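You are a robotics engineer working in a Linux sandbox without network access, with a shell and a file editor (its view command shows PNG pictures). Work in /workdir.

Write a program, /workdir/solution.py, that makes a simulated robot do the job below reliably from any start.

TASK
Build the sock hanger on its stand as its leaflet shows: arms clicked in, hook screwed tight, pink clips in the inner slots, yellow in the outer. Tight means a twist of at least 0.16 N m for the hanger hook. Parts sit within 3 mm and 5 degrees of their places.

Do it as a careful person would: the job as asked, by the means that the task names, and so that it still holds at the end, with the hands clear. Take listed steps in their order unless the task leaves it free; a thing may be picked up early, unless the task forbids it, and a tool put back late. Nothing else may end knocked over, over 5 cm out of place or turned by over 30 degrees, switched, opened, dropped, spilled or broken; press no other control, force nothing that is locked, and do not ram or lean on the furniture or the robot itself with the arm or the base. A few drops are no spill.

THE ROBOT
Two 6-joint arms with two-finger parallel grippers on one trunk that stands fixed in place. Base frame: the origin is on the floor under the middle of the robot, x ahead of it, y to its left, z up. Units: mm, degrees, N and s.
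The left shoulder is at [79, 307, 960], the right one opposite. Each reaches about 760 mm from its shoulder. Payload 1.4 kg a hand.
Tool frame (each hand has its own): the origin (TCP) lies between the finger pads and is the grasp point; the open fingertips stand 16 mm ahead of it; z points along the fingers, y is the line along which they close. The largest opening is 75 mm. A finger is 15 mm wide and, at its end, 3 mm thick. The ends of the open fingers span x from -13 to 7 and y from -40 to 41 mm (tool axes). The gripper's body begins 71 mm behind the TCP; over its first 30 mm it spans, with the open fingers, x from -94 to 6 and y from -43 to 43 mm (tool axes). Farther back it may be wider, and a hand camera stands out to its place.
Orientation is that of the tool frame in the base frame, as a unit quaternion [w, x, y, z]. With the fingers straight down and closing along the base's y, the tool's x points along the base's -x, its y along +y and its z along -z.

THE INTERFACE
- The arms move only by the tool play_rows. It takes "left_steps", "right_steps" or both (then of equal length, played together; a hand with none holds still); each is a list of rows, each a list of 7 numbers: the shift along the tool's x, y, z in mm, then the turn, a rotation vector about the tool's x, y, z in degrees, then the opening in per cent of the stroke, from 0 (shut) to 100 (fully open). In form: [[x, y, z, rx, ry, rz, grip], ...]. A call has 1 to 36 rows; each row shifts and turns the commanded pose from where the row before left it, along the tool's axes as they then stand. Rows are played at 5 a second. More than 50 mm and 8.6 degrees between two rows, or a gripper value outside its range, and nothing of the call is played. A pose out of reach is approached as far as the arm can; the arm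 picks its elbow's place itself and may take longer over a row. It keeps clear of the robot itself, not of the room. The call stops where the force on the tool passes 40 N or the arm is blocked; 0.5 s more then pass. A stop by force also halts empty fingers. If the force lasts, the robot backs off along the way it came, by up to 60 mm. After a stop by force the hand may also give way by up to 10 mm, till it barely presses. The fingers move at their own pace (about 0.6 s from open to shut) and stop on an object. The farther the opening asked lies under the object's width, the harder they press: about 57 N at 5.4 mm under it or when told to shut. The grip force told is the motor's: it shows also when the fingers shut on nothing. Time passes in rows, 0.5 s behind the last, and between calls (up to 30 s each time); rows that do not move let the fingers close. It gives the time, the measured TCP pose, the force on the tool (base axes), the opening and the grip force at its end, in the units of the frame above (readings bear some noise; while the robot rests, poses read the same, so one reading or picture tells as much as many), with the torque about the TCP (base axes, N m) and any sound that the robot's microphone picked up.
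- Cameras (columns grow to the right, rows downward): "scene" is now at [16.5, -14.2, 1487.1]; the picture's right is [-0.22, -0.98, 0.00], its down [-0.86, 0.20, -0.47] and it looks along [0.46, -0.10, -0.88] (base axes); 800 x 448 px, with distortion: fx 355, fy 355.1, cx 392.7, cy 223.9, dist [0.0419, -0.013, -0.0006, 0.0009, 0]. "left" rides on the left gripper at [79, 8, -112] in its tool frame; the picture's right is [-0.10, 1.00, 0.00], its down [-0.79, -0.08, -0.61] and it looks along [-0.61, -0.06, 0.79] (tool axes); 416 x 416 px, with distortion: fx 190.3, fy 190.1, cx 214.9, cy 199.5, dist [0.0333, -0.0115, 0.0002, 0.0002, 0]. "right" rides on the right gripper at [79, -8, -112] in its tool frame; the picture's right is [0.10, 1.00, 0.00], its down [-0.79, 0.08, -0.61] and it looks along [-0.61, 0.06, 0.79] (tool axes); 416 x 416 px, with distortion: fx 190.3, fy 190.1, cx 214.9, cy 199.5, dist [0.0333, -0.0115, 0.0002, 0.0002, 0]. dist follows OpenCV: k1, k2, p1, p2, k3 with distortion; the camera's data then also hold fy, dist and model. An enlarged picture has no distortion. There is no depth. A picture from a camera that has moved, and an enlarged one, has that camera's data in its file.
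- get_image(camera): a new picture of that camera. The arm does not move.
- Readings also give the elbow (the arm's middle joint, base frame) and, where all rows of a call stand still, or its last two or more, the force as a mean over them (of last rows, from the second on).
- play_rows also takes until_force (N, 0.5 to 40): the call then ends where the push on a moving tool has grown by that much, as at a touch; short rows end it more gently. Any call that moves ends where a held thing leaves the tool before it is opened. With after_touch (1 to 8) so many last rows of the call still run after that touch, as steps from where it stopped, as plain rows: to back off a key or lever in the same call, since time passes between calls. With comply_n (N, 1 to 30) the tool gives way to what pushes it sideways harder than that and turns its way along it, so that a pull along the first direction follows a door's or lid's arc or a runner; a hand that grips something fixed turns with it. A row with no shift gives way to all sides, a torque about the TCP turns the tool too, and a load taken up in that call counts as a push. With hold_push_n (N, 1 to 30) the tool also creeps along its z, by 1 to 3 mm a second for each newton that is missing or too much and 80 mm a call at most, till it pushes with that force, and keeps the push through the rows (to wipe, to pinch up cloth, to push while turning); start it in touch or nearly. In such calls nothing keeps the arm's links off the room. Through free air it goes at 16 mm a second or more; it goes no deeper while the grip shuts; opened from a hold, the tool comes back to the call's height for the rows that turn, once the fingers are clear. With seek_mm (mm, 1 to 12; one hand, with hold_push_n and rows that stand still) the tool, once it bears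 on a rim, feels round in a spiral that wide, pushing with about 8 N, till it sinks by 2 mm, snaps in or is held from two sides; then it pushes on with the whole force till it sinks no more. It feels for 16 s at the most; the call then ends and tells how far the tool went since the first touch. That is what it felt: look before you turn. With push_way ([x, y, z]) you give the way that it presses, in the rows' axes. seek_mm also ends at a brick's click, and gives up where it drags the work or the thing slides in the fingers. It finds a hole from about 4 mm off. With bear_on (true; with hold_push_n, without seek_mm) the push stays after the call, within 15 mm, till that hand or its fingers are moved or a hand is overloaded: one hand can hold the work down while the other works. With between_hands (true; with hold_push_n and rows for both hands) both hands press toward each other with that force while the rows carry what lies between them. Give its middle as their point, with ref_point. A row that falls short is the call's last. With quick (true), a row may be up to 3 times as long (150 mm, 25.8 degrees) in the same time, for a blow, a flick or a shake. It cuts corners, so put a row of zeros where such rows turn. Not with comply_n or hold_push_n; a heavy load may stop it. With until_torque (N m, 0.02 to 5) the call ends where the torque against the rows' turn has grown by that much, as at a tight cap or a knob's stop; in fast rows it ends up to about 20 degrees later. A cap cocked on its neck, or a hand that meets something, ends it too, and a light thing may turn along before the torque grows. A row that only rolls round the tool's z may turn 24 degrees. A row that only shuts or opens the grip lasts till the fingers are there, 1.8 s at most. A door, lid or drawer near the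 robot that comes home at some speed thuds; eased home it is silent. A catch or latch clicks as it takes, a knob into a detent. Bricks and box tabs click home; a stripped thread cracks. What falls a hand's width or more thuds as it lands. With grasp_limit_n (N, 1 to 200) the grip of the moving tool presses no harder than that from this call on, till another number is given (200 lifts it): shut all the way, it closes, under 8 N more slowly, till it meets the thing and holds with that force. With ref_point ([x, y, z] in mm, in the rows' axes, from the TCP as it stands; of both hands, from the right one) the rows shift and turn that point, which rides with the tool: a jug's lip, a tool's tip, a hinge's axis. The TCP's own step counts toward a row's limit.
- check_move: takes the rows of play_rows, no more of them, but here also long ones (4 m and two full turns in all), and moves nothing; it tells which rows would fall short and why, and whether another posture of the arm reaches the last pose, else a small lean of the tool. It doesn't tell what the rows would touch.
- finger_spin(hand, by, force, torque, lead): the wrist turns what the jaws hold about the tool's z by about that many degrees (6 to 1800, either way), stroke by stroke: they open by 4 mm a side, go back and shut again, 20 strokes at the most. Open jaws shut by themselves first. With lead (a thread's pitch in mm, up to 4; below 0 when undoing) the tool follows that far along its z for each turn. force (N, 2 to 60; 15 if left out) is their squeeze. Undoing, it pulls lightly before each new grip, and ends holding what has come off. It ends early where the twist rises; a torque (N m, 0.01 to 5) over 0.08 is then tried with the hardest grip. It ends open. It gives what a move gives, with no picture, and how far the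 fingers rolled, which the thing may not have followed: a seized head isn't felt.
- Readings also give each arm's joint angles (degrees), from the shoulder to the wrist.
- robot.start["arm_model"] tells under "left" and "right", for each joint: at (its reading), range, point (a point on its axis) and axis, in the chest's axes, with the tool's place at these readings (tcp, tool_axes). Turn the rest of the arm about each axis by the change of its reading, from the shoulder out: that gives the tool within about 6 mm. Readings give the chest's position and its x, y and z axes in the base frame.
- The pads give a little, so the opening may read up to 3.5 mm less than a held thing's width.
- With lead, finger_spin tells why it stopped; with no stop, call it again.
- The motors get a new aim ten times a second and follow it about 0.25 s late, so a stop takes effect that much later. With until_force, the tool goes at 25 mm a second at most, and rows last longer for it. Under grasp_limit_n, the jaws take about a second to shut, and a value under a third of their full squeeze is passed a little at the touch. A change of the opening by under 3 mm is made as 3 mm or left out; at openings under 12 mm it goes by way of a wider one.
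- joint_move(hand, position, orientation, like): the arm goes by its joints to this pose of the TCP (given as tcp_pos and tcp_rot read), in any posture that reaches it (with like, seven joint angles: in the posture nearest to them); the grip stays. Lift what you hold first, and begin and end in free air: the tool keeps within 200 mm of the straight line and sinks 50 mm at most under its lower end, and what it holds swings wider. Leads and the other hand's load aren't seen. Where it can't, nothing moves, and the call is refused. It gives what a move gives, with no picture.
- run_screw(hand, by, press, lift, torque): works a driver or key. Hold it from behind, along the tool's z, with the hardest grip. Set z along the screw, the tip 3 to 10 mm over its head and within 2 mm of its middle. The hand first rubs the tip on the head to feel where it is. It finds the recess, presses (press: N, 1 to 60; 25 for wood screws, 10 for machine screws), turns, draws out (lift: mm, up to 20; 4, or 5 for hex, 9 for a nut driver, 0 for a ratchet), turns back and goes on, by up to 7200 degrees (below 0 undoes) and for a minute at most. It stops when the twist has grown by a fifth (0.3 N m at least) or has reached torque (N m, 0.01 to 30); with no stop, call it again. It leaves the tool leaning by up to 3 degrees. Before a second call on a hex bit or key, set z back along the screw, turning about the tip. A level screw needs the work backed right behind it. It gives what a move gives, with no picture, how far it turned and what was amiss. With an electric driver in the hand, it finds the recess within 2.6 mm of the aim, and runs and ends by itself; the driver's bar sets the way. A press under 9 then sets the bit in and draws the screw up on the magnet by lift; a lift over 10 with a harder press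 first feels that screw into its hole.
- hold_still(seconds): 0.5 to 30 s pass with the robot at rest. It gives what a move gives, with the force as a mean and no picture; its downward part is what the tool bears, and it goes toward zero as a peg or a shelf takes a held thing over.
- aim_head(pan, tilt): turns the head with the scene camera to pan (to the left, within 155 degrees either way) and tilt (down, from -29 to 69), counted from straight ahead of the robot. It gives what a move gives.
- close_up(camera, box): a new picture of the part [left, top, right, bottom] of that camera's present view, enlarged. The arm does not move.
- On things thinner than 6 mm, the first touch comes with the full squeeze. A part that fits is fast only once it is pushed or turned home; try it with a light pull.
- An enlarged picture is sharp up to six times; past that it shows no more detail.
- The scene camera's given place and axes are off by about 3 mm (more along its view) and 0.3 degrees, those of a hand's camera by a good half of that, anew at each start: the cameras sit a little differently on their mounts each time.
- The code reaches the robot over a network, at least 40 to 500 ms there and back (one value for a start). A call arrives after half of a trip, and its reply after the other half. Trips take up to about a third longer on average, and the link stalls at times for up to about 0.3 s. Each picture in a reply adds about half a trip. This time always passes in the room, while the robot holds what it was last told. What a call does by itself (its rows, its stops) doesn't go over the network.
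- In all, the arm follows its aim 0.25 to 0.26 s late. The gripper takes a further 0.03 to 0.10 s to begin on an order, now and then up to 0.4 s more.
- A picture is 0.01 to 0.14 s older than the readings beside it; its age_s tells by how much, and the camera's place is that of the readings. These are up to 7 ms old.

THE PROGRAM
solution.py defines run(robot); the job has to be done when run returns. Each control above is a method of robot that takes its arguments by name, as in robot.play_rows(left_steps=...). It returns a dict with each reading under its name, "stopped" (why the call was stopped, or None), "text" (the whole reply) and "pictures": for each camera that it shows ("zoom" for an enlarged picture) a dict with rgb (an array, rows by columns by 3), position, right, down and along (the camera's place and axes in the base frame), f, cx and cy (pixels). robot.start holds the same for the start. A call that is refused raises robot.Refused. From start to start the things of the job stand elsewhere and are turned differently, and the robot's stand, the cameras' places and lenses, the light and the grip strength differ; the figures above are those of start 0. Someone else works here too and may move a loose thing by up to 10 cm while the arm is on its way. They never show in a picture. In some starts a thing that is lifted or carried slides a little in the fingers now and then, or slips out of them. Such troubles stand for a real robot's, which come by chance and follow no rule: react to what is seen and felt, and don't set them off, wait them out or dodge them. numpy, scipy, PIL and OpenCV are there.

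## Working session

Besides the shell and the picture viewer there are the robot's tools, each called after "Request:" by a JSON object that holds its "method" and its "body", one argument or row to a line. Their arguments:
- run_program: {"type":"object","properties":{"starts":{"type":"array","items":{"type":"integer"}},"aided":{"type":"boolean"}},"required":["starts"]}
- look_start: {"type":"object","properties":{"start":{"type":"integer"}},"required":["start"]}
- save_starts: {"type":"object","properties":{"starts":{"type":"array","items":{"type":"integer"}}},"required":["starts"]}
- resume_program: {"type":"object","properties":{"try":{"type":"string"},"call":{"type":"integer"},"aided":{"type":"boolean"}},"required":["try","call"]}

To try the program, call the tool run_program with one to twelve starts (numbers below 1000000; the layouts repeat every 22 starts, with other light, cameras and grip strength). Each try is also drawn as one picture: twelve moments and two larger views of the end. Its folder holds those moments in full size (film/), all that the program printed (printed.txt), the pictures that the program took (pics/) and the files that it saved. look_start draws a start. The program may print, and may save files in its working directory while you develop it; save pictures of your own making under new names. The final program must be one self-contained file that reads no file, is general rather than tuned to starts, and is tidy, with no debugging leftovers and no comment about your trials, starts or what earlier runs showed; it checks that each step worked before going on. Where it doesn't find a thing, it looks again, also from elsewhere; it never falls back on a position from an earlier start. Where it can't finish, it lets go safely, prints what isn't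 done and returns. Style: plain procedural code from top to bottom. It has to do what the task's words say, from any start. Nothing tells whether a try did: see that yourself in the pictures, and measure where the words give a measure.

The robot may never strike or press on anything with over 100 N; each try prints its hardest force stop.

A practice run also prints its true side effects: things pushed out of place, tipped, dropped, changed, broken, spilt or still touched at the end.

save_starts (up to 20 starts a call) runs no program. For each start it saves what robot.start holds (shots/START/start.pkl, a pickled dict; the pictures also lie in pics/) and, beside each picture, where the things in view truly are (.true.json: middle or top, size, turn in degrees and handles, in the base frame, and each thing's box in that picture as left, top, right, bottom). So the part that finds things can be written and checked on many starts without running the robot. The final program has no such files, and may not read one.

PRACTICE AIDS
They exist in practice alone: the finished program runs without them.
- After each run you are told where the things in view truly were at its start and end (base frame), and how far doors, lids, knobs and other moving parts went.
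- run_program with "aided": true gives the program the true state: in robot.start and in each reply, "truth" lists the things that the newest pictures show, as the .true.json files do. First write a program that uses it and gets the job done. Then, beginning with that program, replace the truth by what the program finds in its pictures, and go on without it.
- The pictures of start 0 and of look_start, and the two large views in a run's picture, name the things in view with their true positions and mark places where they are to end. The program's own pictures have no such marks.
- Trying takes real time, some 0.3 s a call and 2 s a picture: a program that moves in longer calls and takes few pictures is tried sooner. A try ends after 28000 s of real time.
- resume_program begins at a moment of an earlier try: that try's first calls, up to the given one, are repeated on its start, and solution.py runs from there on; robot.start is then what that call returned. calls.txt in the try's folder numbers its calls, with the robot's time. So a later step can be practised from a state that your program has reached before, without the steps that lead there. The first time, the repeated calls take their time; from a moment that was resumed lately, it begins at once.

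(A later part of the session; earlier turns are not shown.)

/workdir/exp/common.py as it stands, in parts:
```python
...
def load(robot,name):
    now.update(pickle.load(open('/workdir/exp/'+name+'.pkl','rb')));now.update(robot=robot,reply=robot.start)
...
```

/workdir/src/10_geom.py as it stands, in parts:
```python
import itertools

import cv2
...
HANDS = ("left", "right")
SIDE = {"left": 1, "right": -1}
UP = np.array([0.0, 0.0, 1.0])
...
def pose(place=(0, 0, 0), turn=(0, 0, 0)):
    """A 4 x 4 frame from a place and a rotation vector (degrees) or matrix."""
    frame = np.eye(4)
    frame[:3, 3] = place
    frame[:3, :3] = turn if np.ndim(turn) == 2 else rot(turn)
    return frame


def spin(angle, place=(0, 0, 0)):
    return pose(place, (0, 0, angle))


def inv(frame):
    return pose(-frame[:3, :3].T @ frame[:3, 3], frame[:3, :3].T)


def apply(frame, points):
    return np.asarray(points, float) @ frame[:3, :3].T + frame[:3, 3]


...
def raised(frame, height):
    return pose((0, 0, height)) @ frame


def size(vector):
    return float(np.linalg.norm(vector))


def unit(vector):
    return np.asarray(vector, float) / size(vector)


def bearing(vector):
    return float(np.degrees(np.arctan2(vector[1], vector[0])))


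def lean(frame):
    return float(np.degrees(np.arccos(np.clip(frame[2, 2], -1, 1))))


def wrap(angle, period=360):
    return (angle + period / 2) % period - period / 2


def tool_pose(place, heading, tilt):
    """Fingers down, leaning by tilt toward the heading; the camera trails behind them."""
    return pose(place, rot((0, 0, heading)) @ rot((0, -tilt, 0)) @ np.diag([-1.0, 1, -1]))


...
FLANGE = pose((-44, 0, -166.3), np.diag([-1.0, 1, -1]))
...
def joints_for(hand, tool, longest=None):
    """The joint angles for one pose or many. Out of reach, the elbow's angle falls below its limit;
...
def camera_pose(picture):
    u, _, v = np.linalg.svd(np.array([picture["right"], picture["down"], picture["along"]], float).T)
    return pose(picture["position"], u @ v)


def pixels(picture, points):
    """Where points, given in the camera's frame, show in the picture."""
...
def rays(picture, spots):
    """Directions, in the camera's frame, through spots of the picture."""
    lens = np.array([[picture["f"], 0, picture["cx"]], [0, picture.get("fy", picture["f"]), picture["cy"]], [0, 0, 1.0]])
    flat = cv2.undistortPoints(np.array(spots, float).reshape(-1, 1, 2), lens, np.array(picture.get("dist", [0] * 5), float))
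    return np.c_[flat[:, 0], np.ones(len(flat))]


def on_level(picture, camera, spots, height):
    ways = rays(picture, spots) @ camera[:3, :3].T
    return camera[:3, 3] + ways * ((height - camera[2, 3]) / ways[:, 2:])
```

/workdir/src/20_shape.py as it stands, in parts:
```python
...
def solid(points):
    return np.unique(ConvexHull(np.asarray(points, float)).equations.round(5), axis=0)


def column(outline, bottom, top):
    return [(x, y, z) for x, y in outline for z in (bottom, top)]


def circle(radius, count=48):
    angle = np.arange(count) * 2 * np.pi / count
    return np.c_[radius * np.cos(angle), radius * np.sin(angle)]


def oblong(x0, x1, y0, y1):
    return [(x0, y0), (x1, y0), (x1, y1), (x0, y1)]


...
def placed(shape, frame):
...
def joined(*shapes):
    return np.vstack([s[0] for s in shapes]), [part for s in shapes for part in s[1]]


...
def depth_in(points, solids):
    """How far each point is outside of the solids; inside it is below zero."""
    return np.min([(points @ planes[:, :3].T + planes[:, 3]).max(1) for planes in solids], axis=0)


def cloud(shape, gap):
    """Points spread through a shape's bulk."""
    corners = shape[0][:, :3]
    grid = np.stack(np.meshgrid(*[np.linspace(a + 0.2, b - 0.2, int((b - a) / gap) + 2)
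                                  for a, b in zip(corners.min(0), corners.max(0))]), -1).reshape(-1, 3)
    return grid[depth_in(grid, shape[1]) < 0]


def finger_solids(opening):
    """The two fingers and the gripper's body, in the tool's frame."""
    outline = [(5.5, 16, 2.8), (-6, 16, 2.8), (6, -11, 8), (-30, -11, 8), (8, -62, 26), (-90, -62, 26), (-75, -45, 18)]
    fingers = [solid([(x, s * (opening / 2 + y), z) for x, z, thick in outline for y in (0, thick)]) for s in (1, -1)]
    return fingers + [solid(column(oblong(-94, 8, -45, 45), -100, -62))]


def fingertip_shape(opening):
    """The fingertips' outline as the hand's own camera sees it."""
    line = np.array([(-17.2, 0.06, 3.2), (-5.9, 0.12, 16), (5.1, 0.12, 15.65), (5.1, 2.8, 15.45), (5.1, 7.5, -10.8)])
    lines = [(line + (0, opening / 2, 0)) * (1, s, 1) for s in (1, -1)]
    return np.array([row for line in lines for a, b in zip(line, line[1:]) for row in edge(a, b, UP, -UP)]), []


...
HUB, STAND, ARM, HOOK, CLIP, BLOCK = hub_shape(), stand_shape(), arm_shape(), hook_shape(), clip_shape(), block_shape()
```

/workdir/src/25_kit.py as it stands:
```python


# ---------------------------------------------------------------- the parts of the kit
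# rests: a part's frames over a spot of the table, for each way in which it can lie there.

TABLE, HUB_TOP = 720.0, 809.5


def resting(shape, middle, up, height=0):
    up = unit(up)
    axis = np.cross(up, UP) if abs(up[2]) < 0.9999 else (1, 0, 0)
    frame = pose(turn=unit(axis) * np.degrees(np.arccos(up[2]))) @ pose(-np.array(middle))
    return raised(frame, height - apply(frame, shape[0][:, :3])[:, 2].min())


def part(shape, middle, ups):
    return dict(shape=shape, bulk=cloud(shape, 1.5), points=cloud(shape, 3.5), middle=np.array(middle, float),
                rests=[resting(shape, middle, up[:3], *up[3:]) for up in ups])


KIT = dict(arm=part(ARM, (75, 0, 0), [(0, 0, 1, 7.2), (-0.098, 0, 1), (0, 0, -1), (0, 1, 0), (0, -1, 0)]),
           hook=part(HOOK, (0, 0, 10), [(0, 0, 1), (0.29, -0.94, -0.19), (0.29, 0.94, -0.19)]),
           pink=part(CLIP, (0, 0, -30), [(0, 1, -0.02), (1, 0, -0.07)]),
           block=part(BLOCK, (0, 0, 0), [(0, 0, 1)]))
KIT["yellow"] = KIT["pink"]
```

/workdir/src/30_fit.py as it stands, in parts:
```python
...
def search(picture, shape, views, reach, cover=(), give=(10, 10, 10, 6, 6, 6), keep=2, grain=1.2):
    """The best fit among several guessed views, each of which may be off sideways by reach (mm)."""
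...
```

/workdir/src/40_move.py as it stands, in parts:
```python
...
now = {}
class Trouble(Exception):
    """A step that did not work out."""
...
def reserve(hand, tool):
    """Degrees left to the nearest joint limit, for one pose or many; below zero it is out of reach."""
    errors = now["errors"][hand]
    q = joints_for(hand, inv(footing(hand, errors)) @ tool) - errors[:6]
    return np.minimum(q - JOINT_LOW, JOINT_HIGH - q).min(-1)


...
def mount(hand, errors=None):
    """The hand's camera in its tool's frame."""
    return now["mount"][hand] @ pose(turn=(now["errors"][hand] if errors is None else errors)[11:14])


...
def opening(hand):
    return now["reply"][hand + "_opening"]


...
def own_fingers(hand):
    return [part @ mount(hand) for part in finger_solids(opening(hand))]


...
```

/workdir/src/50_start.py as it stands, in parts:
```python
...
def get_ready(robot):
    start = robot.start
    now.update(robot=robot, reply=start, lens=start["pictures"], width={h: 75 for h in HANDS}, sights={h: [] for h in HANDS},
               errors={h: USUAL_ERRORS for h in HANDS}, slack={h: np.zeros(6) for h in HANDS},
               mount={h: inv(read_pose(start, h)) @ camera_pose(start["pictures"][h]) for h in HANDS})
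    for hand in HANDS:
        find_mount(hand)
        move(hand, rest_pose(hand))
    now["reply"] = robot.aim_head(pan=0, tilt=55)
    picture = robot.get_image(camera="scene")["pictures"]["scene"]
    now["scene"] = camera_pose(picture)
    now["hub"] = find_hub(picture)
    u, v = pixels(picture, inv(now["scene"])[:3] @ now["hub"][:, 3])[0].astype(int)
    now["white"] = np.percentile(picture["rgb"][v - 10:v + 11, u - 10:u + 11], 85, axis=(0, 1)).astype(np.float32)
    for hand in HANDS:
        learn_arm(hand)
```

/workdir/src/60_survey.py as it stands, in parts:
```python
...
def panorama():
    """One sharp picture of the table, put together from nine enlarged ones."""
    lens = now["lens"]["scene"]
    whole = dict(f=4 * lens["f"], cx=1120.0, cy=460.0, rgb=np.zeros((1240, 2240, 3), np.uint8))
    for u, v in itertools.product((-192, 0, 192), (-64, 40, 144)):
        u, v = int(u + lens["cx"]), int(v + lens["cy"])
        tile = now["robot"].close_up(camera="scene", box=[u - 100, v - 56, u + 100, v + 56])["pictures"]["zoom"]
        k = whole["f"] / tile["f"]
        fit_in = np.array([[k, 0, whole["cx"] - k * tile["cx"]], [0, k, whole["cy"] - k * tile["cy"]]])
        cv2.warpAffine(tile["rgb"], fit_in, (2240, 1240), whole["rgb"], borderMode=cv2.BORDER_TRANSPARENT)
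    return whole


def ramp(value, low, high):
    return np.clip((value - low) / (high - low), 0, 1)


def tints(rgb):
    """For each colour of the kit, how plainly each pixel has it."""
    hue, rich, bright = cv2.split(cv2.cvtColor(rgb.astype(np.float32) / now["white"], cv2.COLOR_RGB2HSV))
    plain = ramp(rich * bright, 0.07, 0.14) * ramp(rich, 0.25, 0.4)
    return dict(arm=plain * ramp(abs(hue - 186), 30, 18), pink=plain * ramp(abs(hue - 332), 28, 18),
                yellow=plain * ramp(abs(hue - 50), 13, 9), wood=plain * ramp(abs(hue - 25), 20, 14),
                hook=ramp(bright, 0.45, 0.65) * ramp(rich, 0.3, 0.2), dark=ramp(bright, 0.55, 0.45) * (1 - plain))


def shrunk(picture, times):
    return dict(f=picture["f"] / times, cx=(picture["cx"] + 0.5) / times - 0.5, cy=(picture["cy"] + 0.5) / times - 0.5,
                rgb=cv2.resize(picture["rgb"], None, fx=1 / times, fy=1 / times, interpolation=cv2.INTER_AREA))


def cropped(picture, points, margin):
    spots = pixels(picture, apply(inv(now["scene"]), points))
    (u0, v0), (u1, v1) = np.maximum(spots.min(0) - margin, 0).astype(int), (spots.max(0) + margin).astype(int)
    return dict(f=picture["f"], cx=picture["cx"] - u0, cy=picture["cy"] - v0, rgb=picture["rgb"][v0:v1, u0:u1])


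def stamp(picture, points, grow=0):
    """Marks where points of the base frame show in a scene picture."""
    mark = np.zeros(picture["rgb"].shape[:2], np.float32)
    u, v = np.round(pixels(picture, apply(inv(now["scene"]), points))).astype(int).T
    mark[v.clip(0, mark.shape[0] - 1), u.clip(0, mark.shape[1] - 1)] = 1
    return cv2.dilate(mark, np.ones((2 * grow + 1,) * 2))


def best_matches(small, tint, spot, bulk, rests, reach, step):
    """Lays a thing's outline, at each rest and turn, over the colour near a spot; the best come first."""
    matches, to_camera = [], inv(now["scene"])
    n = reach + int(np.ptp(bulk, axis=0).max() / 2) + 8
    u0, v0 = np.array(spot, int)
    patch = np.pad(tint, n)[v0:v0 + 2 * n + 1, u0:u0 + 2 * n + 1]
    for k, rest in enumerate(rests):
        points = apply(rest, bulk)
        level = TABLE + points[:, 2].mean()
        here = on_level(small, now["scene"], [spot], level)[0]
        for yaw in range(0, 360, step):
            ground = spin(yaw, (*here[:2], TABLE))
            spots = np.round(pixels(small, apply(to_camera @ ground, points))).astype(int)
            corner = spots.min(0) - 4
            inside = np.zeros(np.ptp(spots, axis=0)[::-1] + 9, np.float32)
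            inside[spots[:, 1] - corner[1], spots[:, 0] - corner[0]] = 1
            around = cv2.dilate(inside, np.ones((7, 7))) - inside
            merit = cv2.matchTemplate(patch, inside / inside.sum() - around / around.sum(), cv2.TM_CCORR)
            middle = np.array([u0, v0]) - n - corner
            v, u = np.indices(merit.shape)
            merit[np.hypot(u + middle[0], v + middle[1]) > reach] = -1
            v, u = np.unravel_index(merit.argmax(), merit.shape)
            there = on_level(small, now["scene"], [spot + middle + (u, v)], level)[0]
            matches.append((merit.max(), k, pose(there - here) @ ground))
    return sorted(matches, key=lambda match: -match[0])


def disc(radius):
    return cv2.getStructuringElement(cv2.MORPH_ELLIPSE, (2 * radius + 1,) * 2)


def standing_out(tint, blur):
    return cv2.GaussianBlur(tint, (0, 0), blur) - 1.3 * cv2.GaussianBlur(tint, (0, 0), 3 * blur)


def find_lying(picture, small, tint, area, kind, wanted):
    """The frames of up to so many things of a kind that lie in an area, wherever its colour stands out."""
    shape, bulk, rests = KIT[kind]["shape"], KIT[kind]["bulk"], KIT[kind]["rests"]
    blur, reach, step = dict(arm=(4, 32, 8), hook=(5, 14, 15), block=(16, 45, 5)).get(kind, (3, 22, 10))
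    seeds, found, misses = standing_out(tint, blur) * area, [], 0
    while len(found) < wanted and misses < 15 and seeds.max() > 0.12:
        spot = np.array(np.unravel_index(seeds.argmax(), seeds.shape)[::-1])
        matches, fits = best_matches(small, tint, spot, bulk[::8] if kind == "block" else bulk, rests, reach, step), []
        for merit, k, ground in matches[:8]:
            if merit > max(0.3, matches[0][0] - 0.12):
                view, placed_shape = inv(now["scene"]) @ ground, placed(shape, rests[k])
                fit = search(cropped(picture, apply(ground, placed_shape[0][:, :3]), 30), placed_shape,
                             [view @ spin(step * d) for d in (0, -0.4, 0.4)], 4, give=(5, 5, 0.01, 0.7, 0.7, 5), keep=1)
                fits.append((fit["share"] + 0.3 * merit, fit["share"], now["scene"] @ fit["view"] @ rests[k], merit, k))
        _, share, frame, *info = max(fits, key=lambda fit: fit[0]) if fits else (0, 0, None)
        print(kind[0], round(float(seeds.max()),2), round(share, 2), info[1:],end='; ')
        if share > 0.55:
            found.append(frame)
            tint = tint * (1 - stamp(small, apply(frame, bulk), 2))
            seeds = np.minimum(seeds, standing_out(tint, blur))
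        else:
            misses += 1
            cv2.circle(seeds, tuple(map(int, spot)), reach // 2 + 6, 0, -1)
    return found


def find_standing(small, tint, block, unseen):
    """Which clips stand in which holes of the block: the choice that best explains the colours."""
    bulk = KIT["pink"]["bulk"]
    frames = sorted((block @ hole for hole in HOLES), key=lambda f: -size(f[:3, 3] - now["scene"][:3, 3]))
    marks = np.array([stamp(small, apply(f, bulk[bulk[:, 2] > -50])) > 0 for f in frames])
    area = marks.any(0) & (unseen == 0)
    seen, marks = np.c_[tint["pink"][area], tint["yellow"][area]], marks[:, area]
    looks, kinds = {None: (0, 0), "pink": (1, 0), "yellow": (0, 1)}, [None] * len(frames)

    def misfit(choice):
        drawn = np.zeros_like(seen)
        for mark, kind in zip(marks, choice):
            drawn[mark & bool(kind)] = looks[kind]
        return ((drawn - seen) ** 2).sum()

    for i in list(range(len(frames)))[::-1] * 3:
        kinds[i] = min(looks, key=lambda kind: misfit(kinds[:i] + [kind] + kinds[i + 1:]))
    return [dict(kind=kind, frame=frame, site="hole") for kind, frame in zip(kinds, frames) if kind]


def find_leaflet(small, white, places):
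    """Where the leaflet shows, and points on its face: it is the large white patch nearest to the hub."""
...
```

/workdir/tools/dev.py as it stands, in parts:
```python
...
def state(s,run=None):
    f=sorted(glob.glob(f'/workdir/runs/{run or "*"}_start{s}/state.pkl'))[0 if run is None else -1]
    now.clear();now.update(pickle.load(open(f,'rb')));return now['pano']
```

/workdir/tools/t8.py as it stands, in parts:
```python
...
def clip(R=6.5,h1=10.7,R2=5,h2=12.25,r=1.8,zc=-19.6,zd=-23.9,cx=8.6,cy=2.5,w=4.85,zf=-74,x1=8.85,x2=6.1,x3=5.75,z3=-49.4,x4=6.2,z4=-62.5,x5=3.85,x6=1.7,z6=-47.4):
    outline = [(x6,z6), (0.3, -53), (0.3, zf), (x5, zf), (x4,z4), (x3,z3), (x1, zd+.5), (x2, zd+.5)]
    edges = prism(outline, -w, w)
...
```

```bash
cd /workdir; python3 - <<'E'
s=open('src/60_survey.py').read()
a=s.index('def find_lying');b=s.index('def find_standing')
s=s[:a]+'''def best_fit(picture, kind, matches, step):
    """Tries the good matches, one for each rest and rough turn, on the sharp picture's edges."""
    tried, best = [], (0, 0.0, None)
    for merit, k, ground in matches:
        yaw = bearing(ground[:3, 0])
        if merit > max(0.3, matches[0][0] - 0.15) and all(k != j or abs(wrap(yaw - other)) > 2.5 * step for j, other in tried):
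            tried.append((k, yaw))
            shape = placed(KIT[kind]["shape"], KIT[kind]["rests"][k])
            fit = search(cropped(picture, apply(ground, shape[0][:, :3]), 30), shape,
                         [inv(now["scene"]) @ ground @ spin(step * d) for d in (0, -0.4, 0.4)], 4, give=(5, 5, 0.01, 0.7, 0.7, 5))
            best = max(best, (fit["share"] + 0.3 * merit, fit["share"], now["scene"] @ fit["view"] @ KIT[kind]["rests"][k]),
                       key=lambda entry: entry[0])
            if len(tried) > 9 or best[1] < 0.35 and len(tried) > 3:
                break
    return best[1:]


def find_lying(picture, small, tint, area, kind, wanted):
    """The frames of up to so many things of a kind that lie in an area, wherever its colour stands out."""
    bulk, rests = KIT[kind]["bulk"], KIT[kind]["rests"]
    blur, reach, step = dict(arm=(4, 32, 8), hook=(5, 14, 15), block=(16, 70, 4)).get(kind, (3, 22, 10))
    seeds, found, misses = standing_out(tint, blur) * area, [], 0
    while len(found) < wanted and misses < 15 and seeds.max() > 0.12:
        seed = np.array(np.unravel_index(seeds.argmax(), seeds.shape)[::-1])
        _, k, ground = best_matches(small, tint, seed, bulk, rests[:2], reach, step)[0]
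        spot = pixels(small, apply(inv(now["scene"]) @ ground @ rests[k], KIT[kind]["middle"]))[0]
        spot = np.round(spot).clip(0, np.array(tint.shape[::-1]) - 1)
        share, frame = best_fit(picture, kind, best_matches(small, tint, spot, bulk, rests, 9, step), step)
        print(kind[0], round(share, 2), frame is not None and round(frame[2,3]),end='; ')
        if share > 0.6:
            found.append(frame)
            tint = tint * (1 - stamp(small, apply(frame, bulk), 2))
            seeds = np.minimum(seeds, standing_out(tint, blur))
        else:
            misses += 1
            cv2.circle(seeds, tuple(map(int, seed)), reach // 2 + 6, 0, -1)
    return found


'''+s[b:]
s=s.replace('''        level = TABLE + points[:, 2].mean()
''','''        level = TABLE + points[:, 2].mean()
''')
s=s.replace('''            inside[spots[:, 1] - corner[1], spots[:, 0] - corner[0]] = 1
''','''            inside[spots[:, 1] - corner[1], spots[:, 0] - corner[0]] = 1
''')
open('src/60_survey.py','w').write(s)
s=open('src/25_kit.py').read()
s=s.replace('''def part(shape, middle, ups):
    return dict(shape=shape, bulk=cloud(shape, 1.5), points=cloud(shape, 3.5), middle=np.array(middle, float),''','''def part(shape, middle, ups, gap=1.6):
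    return dict(shape=shape, bulk=cloud(shape, gap), points=cloud(shape, 2.2 * gap), middle=np.array(middle, float),''')
s=s.replace("block=part(BLOCK, (0, 0, 0), [(0, 0, 1)]))","block=part(BLOCK, (0, 0, 0), [(0, 0, 1)], 3.5))")
open('src/25_kit.py','w').write(s)
E
python3 tools/p6.py 0 1 2 3 4 5 6 7 8 9 10
```

```text
b 0.79 719; a 0.91 737; a 0.91 737; a 0.94 737; a 0.95 736; a 0.94 737; a 0.94 736; h 0.26 741; h 0.92 743; 0 5.8 pyyppyyppyyp
b 0.11 718; b 0.82 718; a 0.77 733; a 0.82 738; a 0.88 737; a 0.86 737; a 0.89 737; a 0.89 737; h 0.92 741; 1 7.1 pyyppyyppyyp
b 0.81 719; a 0.9 737; a 0.94 736; a 0.92 737; a 0.9 737; a 0.91 736; a 0.92 737; h 0.84 719; 2 6.4 pyyppyyppyyp
b 0.85 722; a 0.95 738; a 0.91 738; a 0.95 734; a 0.92 738; a 0.91 738; a 0.94 738; h 0.28 742; h 0.28 742; h 0.89 742; 3 6.6 pyyppyyppyyp
b 0.85 721; a 0.92 738; a 0.93 738; a 0.91 738; a 0.92 738; a 0.94 738; a 0.93 738; h 0.97 740; 4 5.7 pyyppyyppyyp
b 0.78 718; a 0.93 733; a 0.92 733; a 0.9 737; a 0.92 737; a 0.92 737; a 0.92 737; h 0.23 718; h 0.27 720; h 0.23 720; h 0.25 721; h 0.98 740; 5 7.3 pyyppyyppyyp
b 0.8 722; a 0.89 738; a 0.9 737; a 0.93 733; a 0.91 738; a 0.92 738; a 0.9 732; h 0.87 719; 6 5.2 pyyppyyppyyp
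b 0.28 721; b 0.82 719; a 0.9 737; a 0.93 738; a 0.93 737; a 0.92 738; a 0.91 737; a 0.93 737; h 0.86 720; 7 7.0 pyyppyyppyyp
b 0.76 719; a 0.9 738; a 0.94 738; a 0.91 738; a 0.93 737; a 0.91 738; a 0.93 737; h 0.93 742; 8 5.1 pyyppyyppyyp
b 0.85 720; a 0.92 737; a 0.9 737; a 0.93 737; a 0.9 738; a 0.94 738; a 0.92 737; h 0.88 721; 9 5.8 pyyppyyppyyp
b 0.0 False; b 0.84 720; a 0.91 737; a 0.91 738; a 0.9 738; a 0.9 737; a 0.91 738; a 0.9 737; h 0.21 718; h 0.23 721; h 0.97 740; 10 7.4 yppyyppyyppy
```

View /tmp/a.png

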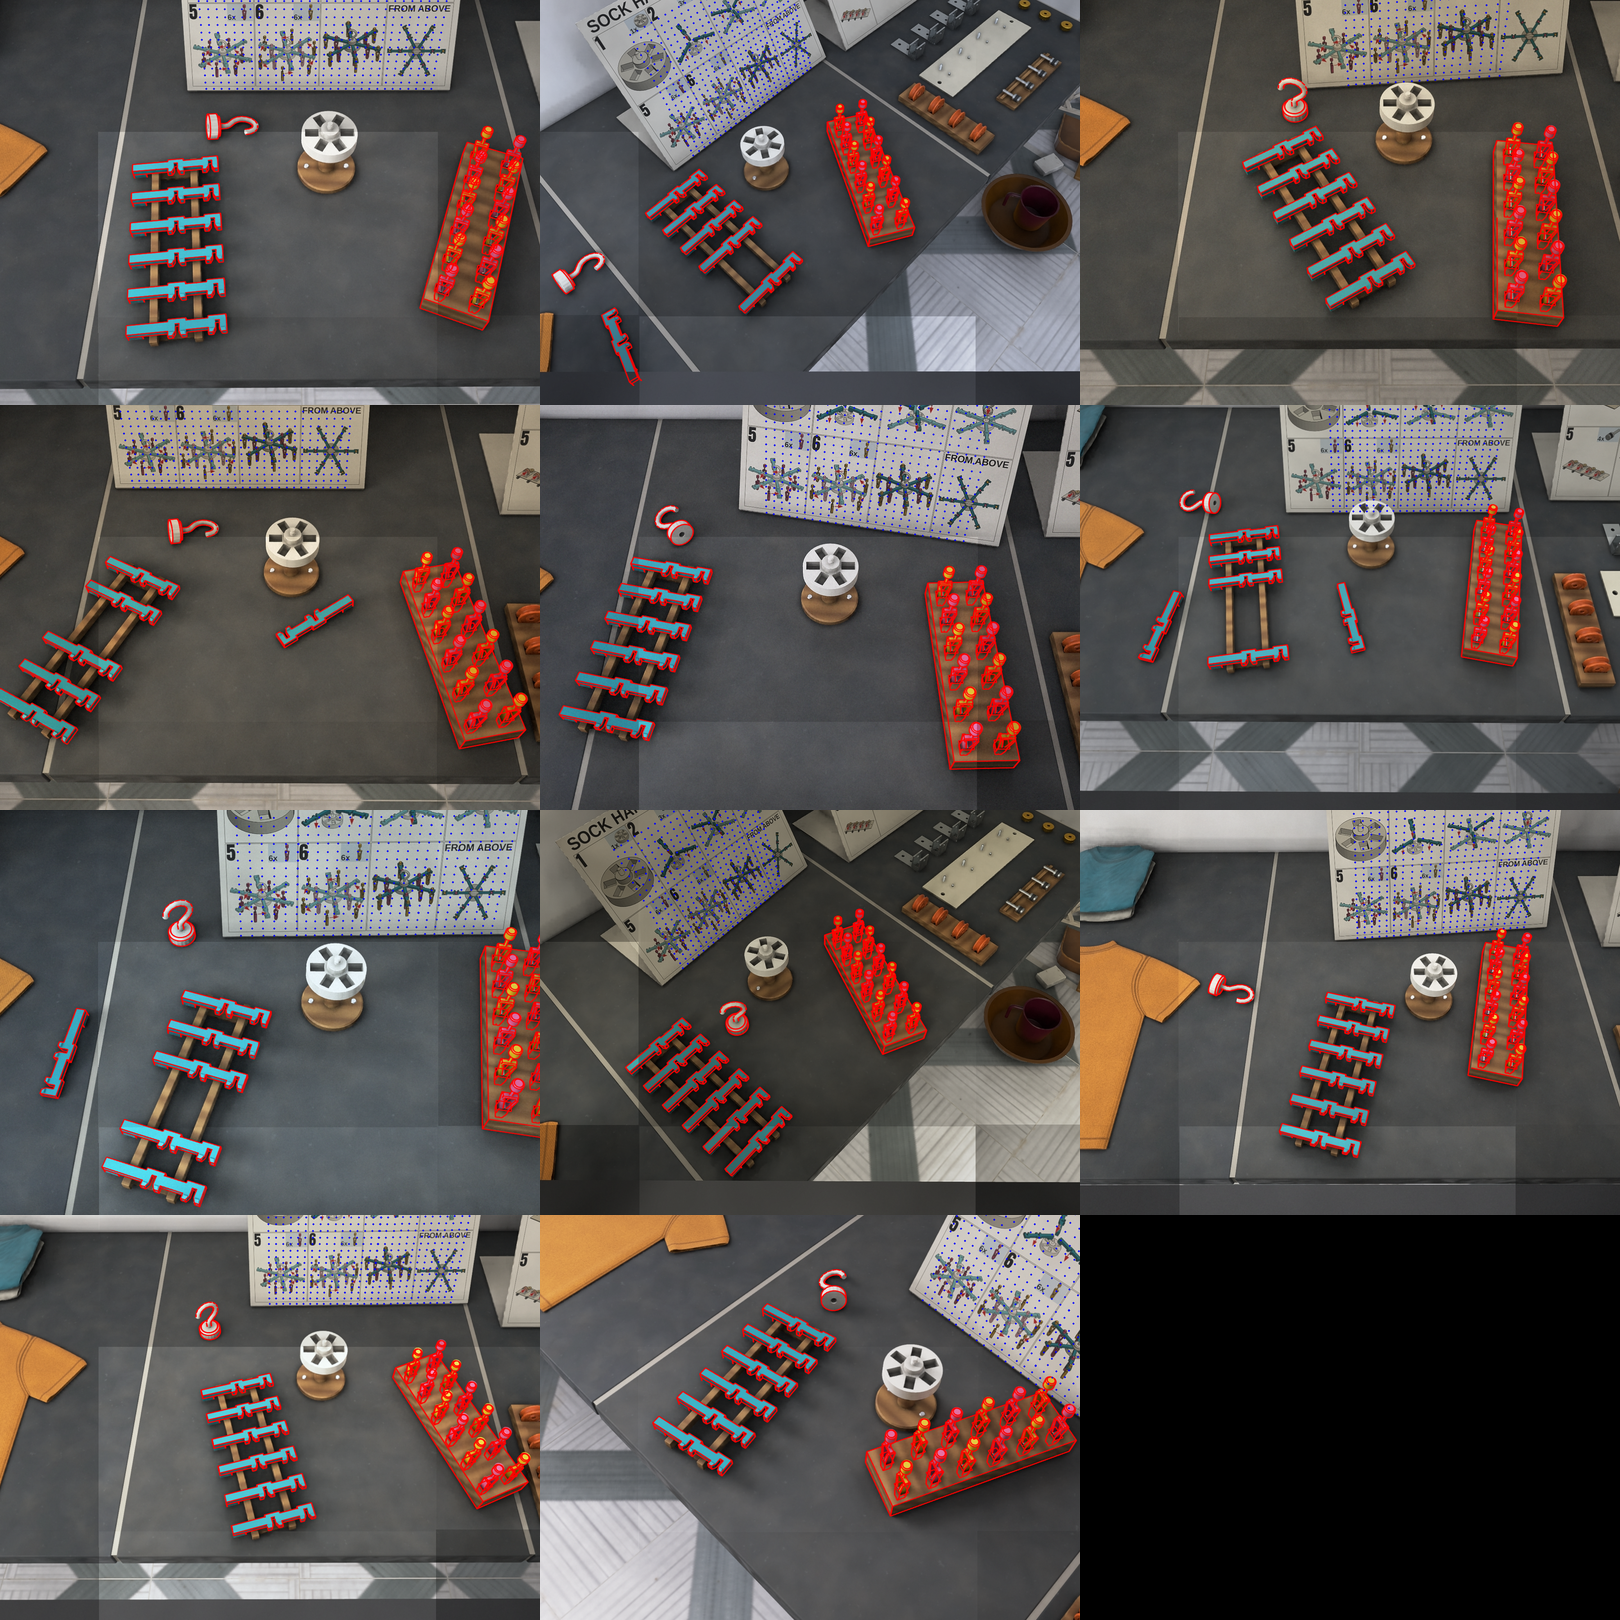

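```bash
cd /workdir; python3 - <<'E'
s=open('src/20_shape.py').read()
a=s.index('def finger_solids');b=s.index('def fingertip_shape')
s=s[:a]+'''def hand_parts(opening):
    """The corners of the two fingers, the gripper's body, its motor and its camera, in the tool's frame."""
    outline = [(5.5, 16, 2.8), (-6, 16, 2.8), (6, -11, 8), (-30, -11, 8), (8, -62, 26), (-90, -62, 26), (-75, -45, 18)]
    fingers = [[(x, s * (opening / 2 + y), z) for x, z, thick in outline for y in (0, thick)] for s in (1, -1)]
    return fingers + [column(oblong(-94, 8, -45, 45), -100, -62), column(circle(36, 12) - (44, 0), -200, -100),
                      apply(pose((79, 0, -112), (0, -37.7, 0)), column(oblong(-15, 15, -23, 23), -28, 2)),
                      column(oblong(-8, 79, -12, 12), -140, -130)]


def skin(corners, gap):
    """Points spread over the faces of a convex body."""
    corners, points = np.array(corners, float), []
    for a, b, c in corners[ConvexHull(corners).simplices]:
        n = int(2 * max(size(b - a), size(c - a), size(c - b)) / gap) + 1
        points += [a + (b - a) * i / n + (c - a) * j / n for i in range(n + 1) for j in range(n + 1 - i)]
    points = np.array(points)
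    return np.vstack([corners, points[np.unique(np.round(points / gap), axis=0, return_index=True)[1]]])


'''+s[b:]
open('src/20_shape.py','w').write(s)
s=open('src/40_move.py').read()
s=s.replace("[part @ mount(hand) for part in finger_solids(opening(hand))]","[solid(corners) @ mount(hand) for corners in hand_parts(opening(hand))[:3]]")
open('src/40_move.py','w').write(s)
s=open('src/10_geom.py').read()
s=s.replace("import itertools\n","import functools\nimport itertools\n")
open('src/10_geom.py','w').write(s)
s=open('src/50_start.py').read()
s=s.replace('''    now["scene"] = camera_pose(picture)
''','''    now["scene"], now["overview"] = camera_pose(picture), picture
''')
s=s.replace("slack={h: np.zeros(6) for h in HANDS},","slack={h: np.zeros(6) for h in HANDS},\n               twist=0.0, built={}, things=[], seen=[], shunned=[], holding=None,")
open('src/50_start.py','w').write(s)
s=open('src/60_survey.py').read()
s=s.replace('''        k = whole["f"] / tile["f"]
''','''        spots = np.indices((20, 10)).T.reshape(-1, 2) * 40 + 20
        same = pixels(now["overview"], rays(tile, spots)).astype(int)
        gain = np.median((now["overview"]["rgb"][same[:, 1], same[:, 0]] + 1.0) / (tile["rgb"][spots[:, 1], spots[:, 0]] + 1.0), 0)
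        k = whole["f"] / tile["f"]
''').replace('''cv2.warpAffine(tile["rgb"], fit_in, (2240, 1240), whole["rgb"], borderMode=cv2.BORDER_TRANSPARENT)''','''cv2.warpAffine((tile["rgb"] * gain).clip(0, 255).astype(np.uint8), fit_in, (2240, 1240), whole["rgb"],
                       borderMode=cv2.BORDER_TRANSPARENT)''')
s=s.replace("        print(kind[0], round(share, 2), frame is not None and round(frame[2,3]),end='; ')\n","")
s=s.replace(", dark=ramp(bright, 0.55, 0.45) * (1 - plain))",")")
s+='''

def survey(*kinds):
    """Looks over the table anew: what is in its place, where the other parts are and what else is in the way."""
    for hand in HANDS:
        park(hand)
    picture = panorama()
    small = shrunk(picture, 3)
    tint = tints(small["rgb"])
    height, width = tint["arm"].shape
    places = on_level(small, now["scene"], np.indices((width, height)).T.reshape(-1, 2), TABLE).reshape(height, width, 3)
    hanger = stamp(small, hanger_points(), 2)
    leaflet, wall = find_leaflet(small, tint["hook"] * (1 - hanger), places)
    area = (np.linalg.norm(places - now["hub"][:3, 3], axis=2) < 560) * (places[..., 0] > 130)
    blocks = find_lying(picture, small, (tint["wood"] + tint["pink"] + tint["yellow"]) * (1 - hanger), area, "block", 1)
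    if not blocks:
        raise Trouble("the block of clips was not found")
    now["block"], things = blocks[0], find_standing(small, tint, blocks[0], hanger)
    known = np.maximum(hanger, stamp(small, np.vstack([hanger_points()] + [points_of(thing) for thing in things]), 2))
    for kind, count in COUNTS.items():
        missing = count - sum(thing["kind"] == kind for thing in things + list(now["built"].values()))
        frames = find_lying(picture, small, tint[kind] * (1 - known), area * (1 - leaflet), kind, missing)
        things += [dict(kind=kind, frame=frame, site="table") for frame in frames]
    known = np.maximum(known, stamp(small, apply(now["block"], KIT["block"]["bulk"]), 3))
    v, u = np.nonzero(cv2.morphologyEx(tint["wood"] * (1 - known) * (1 - leaflet) * area, cv2.MORPH_OPEN, disc(1)) > 0.5)
    now["things"], now["clutter"] = things, np.vstack([wall, on_level(small, now["scene"], np.c_[u, v], TABLE + 15)])
    now["seen"] += [apply(thing["frame"], KIT[thing["kind"]]["middle"])[:2] for thing in things]
'''
open('src/60_survey.py','w').write(s)
E
cat > src/25_kit.py <<'E'


# ---------------------------------------------------------------- the parts of the kit
# rests: a part's frames over a spot of the table, one for each way in which it can lie there.
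# grips: the tool's frames in the part's frame, by heading and tilt; fine tells which leave the part untouched.

TABLE, HUB_TOP = 720.0, 809.5
TILTS = np.arange(-135, 136, 5)


def resting(shape, middle, up, height=0):
    up = unit(up)
    axis = np.cross(up, UP) if abs(up[2]) < 0.9999 else (1, 0, 0)
    frame = pose(turn=unit(axis) * np.degrees(np.arccos(up[2]))) @ pose(-np.array(middle))
    return raised(frame, height - apply(frame, shape[0][:, :3])[:, 2].min())


def part(shape, middle, ups, gap=1.6):
    return dict(shape=shape, bulk=cloud(shape, gap), points=cloud(shape, 2.2 * gap), middle=np.array(middle, float),
                rests=[resting(shape, middle, up[:3], *up[3:]) for up in ups])


def grips(shape, spot, headings, thick, wide):
    """Grips that put the fingertips' middle on a spot, where the part is so thick; the fingers come so wide apart."""
    frames = np.array([[tool_pose(spot, heading, tilt) @ pose((0, 0, -12)) for tilt in TILTS] for heading in headings])
    solids, points = [solid(corners) for corners in hand_parts(thick + 0.8)], shape[0][::4, :3]
    fine = [[min(depth_in(p, solids[:2]).min(), depth_in(p, solids[2:]).min() - 4) > 0
             for p in (apply(inv(grip), points) for grip in row)] for row in frames]
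    return dict(grips=frames, fine=np.array(fine), spot=np.array(spot, float), thick=thick, wide=wide)


KIT = dict(arm=dict(part(ARM, (75, 0, 0), [(0, 0, 1, 7.2), (-0.098, 0, 1), (0, 0, -1), (0, 1, 0), (0, -1, 0)]),
                    **grips(ARM, (27, 0, 8), (0, 180), 12, 28)),
           hook=dict(part(HOOK, (0, 0, 10), [(0, 0, 1), (0.29, -0.94, -0.19), (0.29, 0.94, -0.19)]),
                     **grips(HOOK, (0, 0, 8.7), range(0, 360, 10), 38, 64)),
           pink=dict(part(CLIP, (0, 0, -30), [(0, 1, -0.02), (1, 0, -0.07)]),
                     **grips(CLIP, (0, 0, 9.3), range(0, 360, 10), 13, 30)),
           block=part(BLOCK, (0, 0, 0), [(0, 0, 1)], 3.5))
KIT["yellow"] = KIT["pink"]
COUNTS = dict(arm=6, hook=1, pink=6, yellow=6)
HUB_POINTS = cloud(joined(HUB, STAND), 1.8)
E
cat > src/55_world.py <<'E'


# ---------------------------------------------------------------- what stands where
# A thing or a stop is a dict: kind, frame and site ("table", "hole", "pocket", "stud" or "slot").
# On the hanger it also has a name, and local: its frame in the hub's frame.

SLOT_RADIUS = dict(pink=76, yellow=125)
CELL, CORNER, MARGINS = 2.0, np.array([-100.0, -760.0]), (2, 6, 12, 20)


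def hanger():
    return now["hub"] @ spin(now["twist"])


def on_hanger(kind, k, yaw=0):
    """The k-th place for a kind of part, with the part turned there by yaw."""
    site, place = dict(arm=("pocket", (0, 0, 0)), hook=("stud", (0, 0, 17.3))).get(kind) or ("slot", (SLOT_RADIUS[kind], 0, 9))
    local = spin(60 * k) @ spin(yaw, place)
    return dict(kind=kind, site=site, name=(kind, k), local=local, frame=hanger() @ local)


def frame_of(thing):
    return hanger() @ thing["local"] if "local" in thing else thing["frame"]


def points_of(thing):
    return apply(frame_of(thing), KIT[thing["kind"]]["bulk"])


def hanger_points():
    hung = list(now["built"].values()) + [thing for thing in now["things"] if "local" in thing]
    return np.vstack([apply(hanger(), HUB_POINTS)] + [points_of(thing) for thing in hung])


def reliefs(*without):
    """Maps of how high things stand, with every thing widened by each of the margins."""
    things = [dict(kind="block", frame=now["block"])] + now["things"] + list(now["built"].values())
    points = np.vstack([now["clutter"], apply(hanger(), HUB_POINTS)]
                       + [points_of(thing) for thing in things if not any(thing is other for other in without)])
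    points = points[np.argsort(points[:, 2])]
    relief = np.full((560, 760), TABLE, np.float32)
    relief[cells(points)] = points[:, 2].clip(TABLE)
    relief[:105, 200:560] = 1400
    return np.array([cv2.dilate(relief, disc(int(margin / CELL))) for margin in MARGINS])


def cells(points):
    index = ((points[..., :2] - CORNER) / CELL).astype(int)
    return index[..., 0].clip(0, 559), index[..., 1].clip(0, 759)


@functools.lru_cache(None)
def hand_points(width):
    """Points on the hand's skin, those of the fingertips first, and how many these are."""
    parts = hand_parts(width)
    tips = np.vstack([skin(corners[:8], 4.5) for corners in parts[:2]])
    others = np.vstack([skin(corners, gap) for corners, gap in zip(parts, (11, 11, 14, 28, 11, 14))])
    return np.vstack([tips, others[others[:, 2] < -11]]).astype(np.float32), len(tips)


def room(hand, tools, width, maps, load=()):
    """For each pose: 0 if the hand or its load touches something, up to 3 if all is well clear."""
    points, tips = hand_points(round(width))
    points = np.vstack([points, np.reshape(load, (-1, 3))]).astype(np.float32)
    points = points @ tools[:, :3, :3].transpose(0, 2, 1).astype(np.float32) + tools[:, None, :3, 3].astype(np.float32)
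    q = np.radians(joints_for(hand, tools))
    swing, pitch = -SIDE[hand] * q[:, 0], q[:, 1:4].sum(1) - np.pi
    ahead = np.c_[np.cos(swing) * np.cos(pitch), np.sin(swing) * np.cos(pitch), -np.sin(pitch)]
    wrist = (tools @ inv(FLANGE))[:, :3, 3]
    points = np.concatenate([points, np.stack([wrist + ahead * d - 35 * UP for d in (40, 70, 100)], 1)], 1)
    where_, height = cells(points), points[..., 2]
    gaps = [height - relief[where_] for relief in maps]
    above_table = height[:, tips:].min(1) - TABLE
    return np.sum([(gaps[k][:, :tips].min(1) > -2.5) & (gaps[k + 1][:, tips:].min(1) > MARGINS[k + 1] - 3)
                   & (above_table > 5) for k in range(3)], axis=0)


def effort(hand, tools, width, maps, offsets=((0, 0, 20),)):
    """How awkward each pose is, also shifted by the offsets; infinite where it cannot be had."""
    spare = reserve(hand, tools)
    rows = np.flatnonzero(spare > 3)
    for offset in offsets:
        spare[rows] = np.minimum(spare[rows], reserve(hand, pose(offset) @ tools[rows]))
    rows, cost = np.flatnonzero(spare > 3), np.full(len(tools), np.inf)
    if len(rows):
        space = np.min([room(hand, pose(o) @ tools[rows], width, maps) for o in [(0, 0, 0), *offsets[1:]]], axis=0)
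        cost[rows] = (np.maximum(0, 25 - spare[rows]) / 11) ** 2 + np.array([np.inf, 4, 1, 0])[space]
    return cost
E
cat > src/70_plan.py <<'E'


# ---------------------------------------------------------------- choosing hand, grip and way

HOP = 7.0


def slot_way(stop):
    """The direction in which a slot is open."""
    return (hanger() @ spin(60 * stop["name"][1]))[:3, :3] @ (0, -1, 0)


def efforts(stop, maps, picking):
    """For each hand and grip, how awkward it is to hold a part at a stop."""
    kit, frame = KIT[stop["kind"]], frame_of(stop)
    tools = frame @ kit["grips"]
    usable = kit["fine"] & (abs(tools[..., 2, 1]) < 0.2) & (tools[..., 2, 2] < -0.35)
    offsets = [(0, 0, 20)] + ([slot_way(stop) * 26 + 6 * UP] if stop["site"] == "slot" else [])
    width = kit["wide"] if picking or stop["site"] != "pocket" else 20
    cost = np.full((2, *usable.shape), np.inf)
    for i, hand in enumerate(HANDS):
        cost[i][usable] = effort(hand, tools[usable], width, maps, offsets)
        for turn in (-30, -60) if stop["site"] == "stud" else ():
            cost[i][usable] = np.maximum(cost[i][usable], effort(hand, frame @ spin(turn) @ kit["grips"][usable], width, maps))
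    for hand, tool in now["shunned"]:
        near = (np.linalg.norm(tools[..., :3, 3] - tool[:3, 3], axis=-1) < 15) & ((tools[..., :3, :3] * tool[:3, :3]).sum((-1, -2)) > 2.9)
        cost[HANDS.index(hand)] += 6 * near
    return cost


def tipped(cost):
    """Efforts for setting the hook down on a slant, from which it drops upright."""
    padded = np.pad(cost, ((0, 0), (0, 0), (6, 6)), constant_values=np.inf)
    return np.array([padded[..., 6 + k:6 + k + cost.shape[2]] + (k / 3) ** 2 for k in range(-6, 7)])


def free_spots(maps):
    """Some spots of the bare table, near the hub or among the places where parts have lain."""
    grid = np.stack(np.meshgrid(np.arange(240, 700, 20), np.arange(-400, 420, 20), [TABLE]), -1).reshape(-1, 3)
    hull = ConvexHull(np.vstack([now["seen"], now["hub"][:2, 3] + circle(250, 16)])).equations
    free = cv2.distanceTransform((maps[0] <= TABLE).astype(np.uint8), cv2.DIST_L2, 3)[cells(grid)] * CELL
    free = np.minimum(free, 90) * ((grid[:, :2] @ hull[:, :2].T + hull[:, 2]).max(1) < 0) - grid[:, 0] / 25
    spots = []
    while len(spots) < 10 and free.max() > 12:
        spots.append(grid[free.argmax()])
        free[np.linalg.norm(grid - spots[-1], axis=1) < 70] = 0
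    return spots


def way_stops(kind, maps):
    """Stops where a part can be set down, to be taken anew with another grip or hand."""
    if kind in SLOT_RADIUS:
        taken = list(now["built"]) + [thing.get("name") for thing in now["things"]]
        return [on_hanger(kind, k, yaw) for k in range(6) if (kind, k) not in taken for yaw in range(0, 360, 20)]
    rests = KIT[kind]["rests"][1:2] if kind == "arm" else KIT[kind]["rests"]
    stops = [dict(kind=kind, site="table", frame=spin(yaw, spot) @ rest)
             for spot in free_spots(maps) for rest in rests for yaw in range(0, 360, 20)]
    return [stop for stop in stops if maps[2][cells(apply(stop["frame"], KIT[kind]["points"]))].max() <= TABLE]


def open_goals(kind):
    """The free places for a kind of part; each is a list of stops that are all equally right."""
    free = [k for k in range(COUNTS[kind]) if (kind, k) not in now["built"]]
    if kind == "arm" and 3 < len(free) < 6:
        free = [k for k in free if ("arm", (k + 2) % 6) in now["built"] or ("arm", (k + 4) % 6) in now["built"]]
    yaws = dict(arm=[0], hook=range(0, 360, 20)).get(kind, [0, 180])
    return [[on_hanger(kind, k, yaw) for yaw in yaws] for k in free]


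def choose(kind):
    """The next part to move: the thing, the hand, the grip, the stop and the slant at which to let go there.

    The most awkward place is served first, by way of up to two other stops if need be."""
    things, goals, maps = [thing for thing in now["things"] if thing["kind"] == kind], open_goals(kind), reliefs()
    if not things:
        raise Trouble("no further %s was found" % kind)
    habit = ((abs(TILTS) - 25) / 45) ** 2 + 0.5 * (TILTS < 0)
    own = [reliefs(thing) for thing in things]
    picks = np.array([efforts(thing, m, True) + habit for thing, m in zip(things, own)])
    picks += np.reshape([-5.0 * (size(frame_of(t)[:2, 3] - now["hub"][:2, 3]) < 190) for t in things], (-1, 1, 1, 1))
    blocked = {thing.get("name"): i for i, thing in enumerate(things)}
    routes, stops = [], None
    for goal in goals:
        mine = blocked.get(goal[0]["name"])
        ends = np.array([efforts(stop, maps if mine is None else own[mine], False) for stop in goal])
        starts = picks + np.reshape([0 if mine in (None, i) else np.inf for i in range(len(things))], (-1, 1, 1, 1))
        options, onward = goal, ends
        if (starts + ends.min(0)).min() > HOP - 2:
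            if stops is None:
                stops = way_stops(kind, maps)
                takes = np.array([efforts(stop, maps, True) for stop in stops]).reshape(-1, *ends.shape[1:])
                leaves = np.array([tipped(c).min(0) if slanting(stop) else c for stop, c in zip(stops, takes)]).reshape(takes.shape)
            for _ in range(2):
                worth = HOP + (takes + habit + onward.min(0)).min((1, 2, 3))
                options, onward = goal + stops, np.concatenate([ends, leaves + worth[:, None, None, None]])
        total = starts + onward.min(0)
        i, *grip = np.unravel_index(total.argmin(), total.shape)
        stop = options[onward[(slice(None), *grip)].argmin()]
        slant = 5 * (tipped(efforts(stop, maps, True))[(slice(None), *grip)].argmin() - 6) if slanting(stop) else 0
        routes.append((total.min() + 100 * (mine is not None), things[i], HANDS[grip[0]], KIT[kind]["grips"][grip[1], grip[2]], stop, slant))
        print('%.1f' % total.min(), end=' ')
    routes = [route for route in routes if route[0] < np.inf]
    if not routes:
        raise Trouble("no way was found to bring a %s to its place" % kind)
    waiting = [route for route in routes if route[1]["site"] == "slot"]
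    return max(waiting or routes, key=lambda route: route[0] % 100)[1:]


def slanting(stop):
    return stop["kind"] == "hook" and stop["site"] == "table" and lean(stop["frame"]) < 10
E
cat > tools/p7.py <<'E'
t0=__import__('time').time()
exec(open('/workdir/tools/dev.py').read())
print('load',round(time.time()-t0,1),len(hand_points(30)[0]))
def prep(s):
    c=f'/tmp/sv{s}.pkl'
    if os.path.exists(c):now.clear();now.update(pickle.load(open(c,'rb')));return
    P=state(s);v=pixels(P,apply(inv(now['scene']),now['hub'][:3,3]))[0].astype(int)
    now['white']=np.percentile(P['rgb'][v[1]-40:v[1]+40,v[0]-40:v[0]+40].reshape(-1,3),85,axis=0).astype(np.float32)
    now.update(twist=0.0, built={}, things=[], seen=[], shunned=[], holding=None)
    globals().update(panorama=lambda:P,park=lambda h:0);survey()
    pickle.dump({k:v for k,v in now.items() if k not in('pano',)},open(c,'wb'))
def desc(T):return '%.0f/%.0f'%(bearing(T[:3,1])-90,np.degrees(np.arctan2(-T[2,0],-T[2,2])))
if __name__=='__main__':
  for s in map(int,sys.argv[2:]):
    prep(s);print('=== layout',s,now['hub'][:2,3],len(now['things']));t0=time.time()
    for kind in COUNTS:
        for n in range(20):
            if not open_goals(kind):break
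            try:thing,hand,G,stop,slant=choose(kind)
            except Trouble as e:print('TROUBLE',e);break
            final='name' in stop and (kind=='hook' or abs(wrap(bearing(stop['local'][:3,0])-60*stop['name'][1],180))<1) and not(kind in SLOT_RADIUS and 0)
            print('|',kind,thing['site'],frame_of(thing)[:2,3].round(0),hand[0],desc(frame_of(thing)@G),'->',stop.get('name',stop['frame'][:2,3].round(0)),desc(stop['frame']@G),slant or '','' if final else 'VIA')
            now['things']=[t for t in now['things'] if t is not thing]
            if final:now['built'][stop['name']]=stop
            else:now['things'].append(stop)
        if kind==sys.argv[1]:break
    print(round(time.time()-t0),'s')
E
python3 tools/p7.py yellow 0
```

```text
load 2.6 897
=== layout 0 [554.84 -68.99] 19
11.0 8.9 0.0 0.0 0.3 4.2 | arm table [301. 200.] l -84/25 -> [263. -32.] -40/19  VIA
4.0 5.7 0.0 0.0 0.3 4.2 | arm table [263. -32.] r -40/39 -> ('arm', 1) -270/45  
0.0 4.2 | arm table [349. 204.] l -84/45 -> ('arm', 5) -30/45  
0.1 | arm table [396. 209.] r -265/39 -> ('arm', 3) 30/40  
11.0 2.4 2.5 | arm table [492. 218.] l -85/26 -> [263. -32.] -40/19  VIA
4.0 1.5 1.5 | arm table [263. -32.] r -40/24 -> ('arm', 0) 30/30  
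1.5 1.5 | arm table [444. 214.] r -265/49 -> ('arm', 4) -270/50  
8.2 | arm table [540. 223.] l -85/25 -> [377. -32.] -140/19  VIA
-3.8 | arm table [377. -32.] r 40/51 -> ('arm', 2) -30/45  
16.3 | hook table [618. 105.] l -259/-19 -> [327.   7.] 47/-19  VIA
5.9 | hook table [327.   7.] l -131/-36 -> ('hook', 0) -30/65  
3.2 0.0 0.0 0.0 0.0 0.1 | pink hole [ 354. -204.] l -21/50 -> ('pink', 0) -60/50  
1.2 0.0 0.0 0.0 1.1 | pink hole [ 379. -261.] l -71/45 -> ('pink', 1) -50/45  
0.0 0.0 0.0 1.1 | pink hole [ 542. -325.] r -31/40 -> ('pink', 5) 50/40  
0.0 0.0 0.0 | pink hole [ 518. -268.] r 69/30 -> ('pink', 3) 30/30  
0.0 0.0 | pink hole [ 461. -293.] r 49/30 -> ('pink', 4) 70/30  
0.0 | pink hole [ 436. -236.] r -31/25 -> ('pink', 2) 50/25  
1.8 0.1 0.0 0.0 0.0 0.4 | yellow hole [ 338. -245.] l -21/65 -> ('yellow', 0) -60/65  
0.1 0.0 0.0 0.0 0.3 | yellow hole [ 395. -220.] r -31/50 -> ('yellow', 5) 50/50  
0.3 0.0 0.0 0.0 | yellow hole [ 420. -277.] r -11/50 -> ('yellow', 1) 10/50  
0.0 0.0 0.0 | yellow hole [ 558. -284.] r -61/25 -> ('yellow', 2) 20/25  
0.0 0.0 | yellow hole [ 501. -309.] r 69/25 -> ('yellow', 3) 30/25  
0.0 | yellow hole [ 477. -252.] r -61/25 -> ('yellow', 4) -40/25  
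20 s
```

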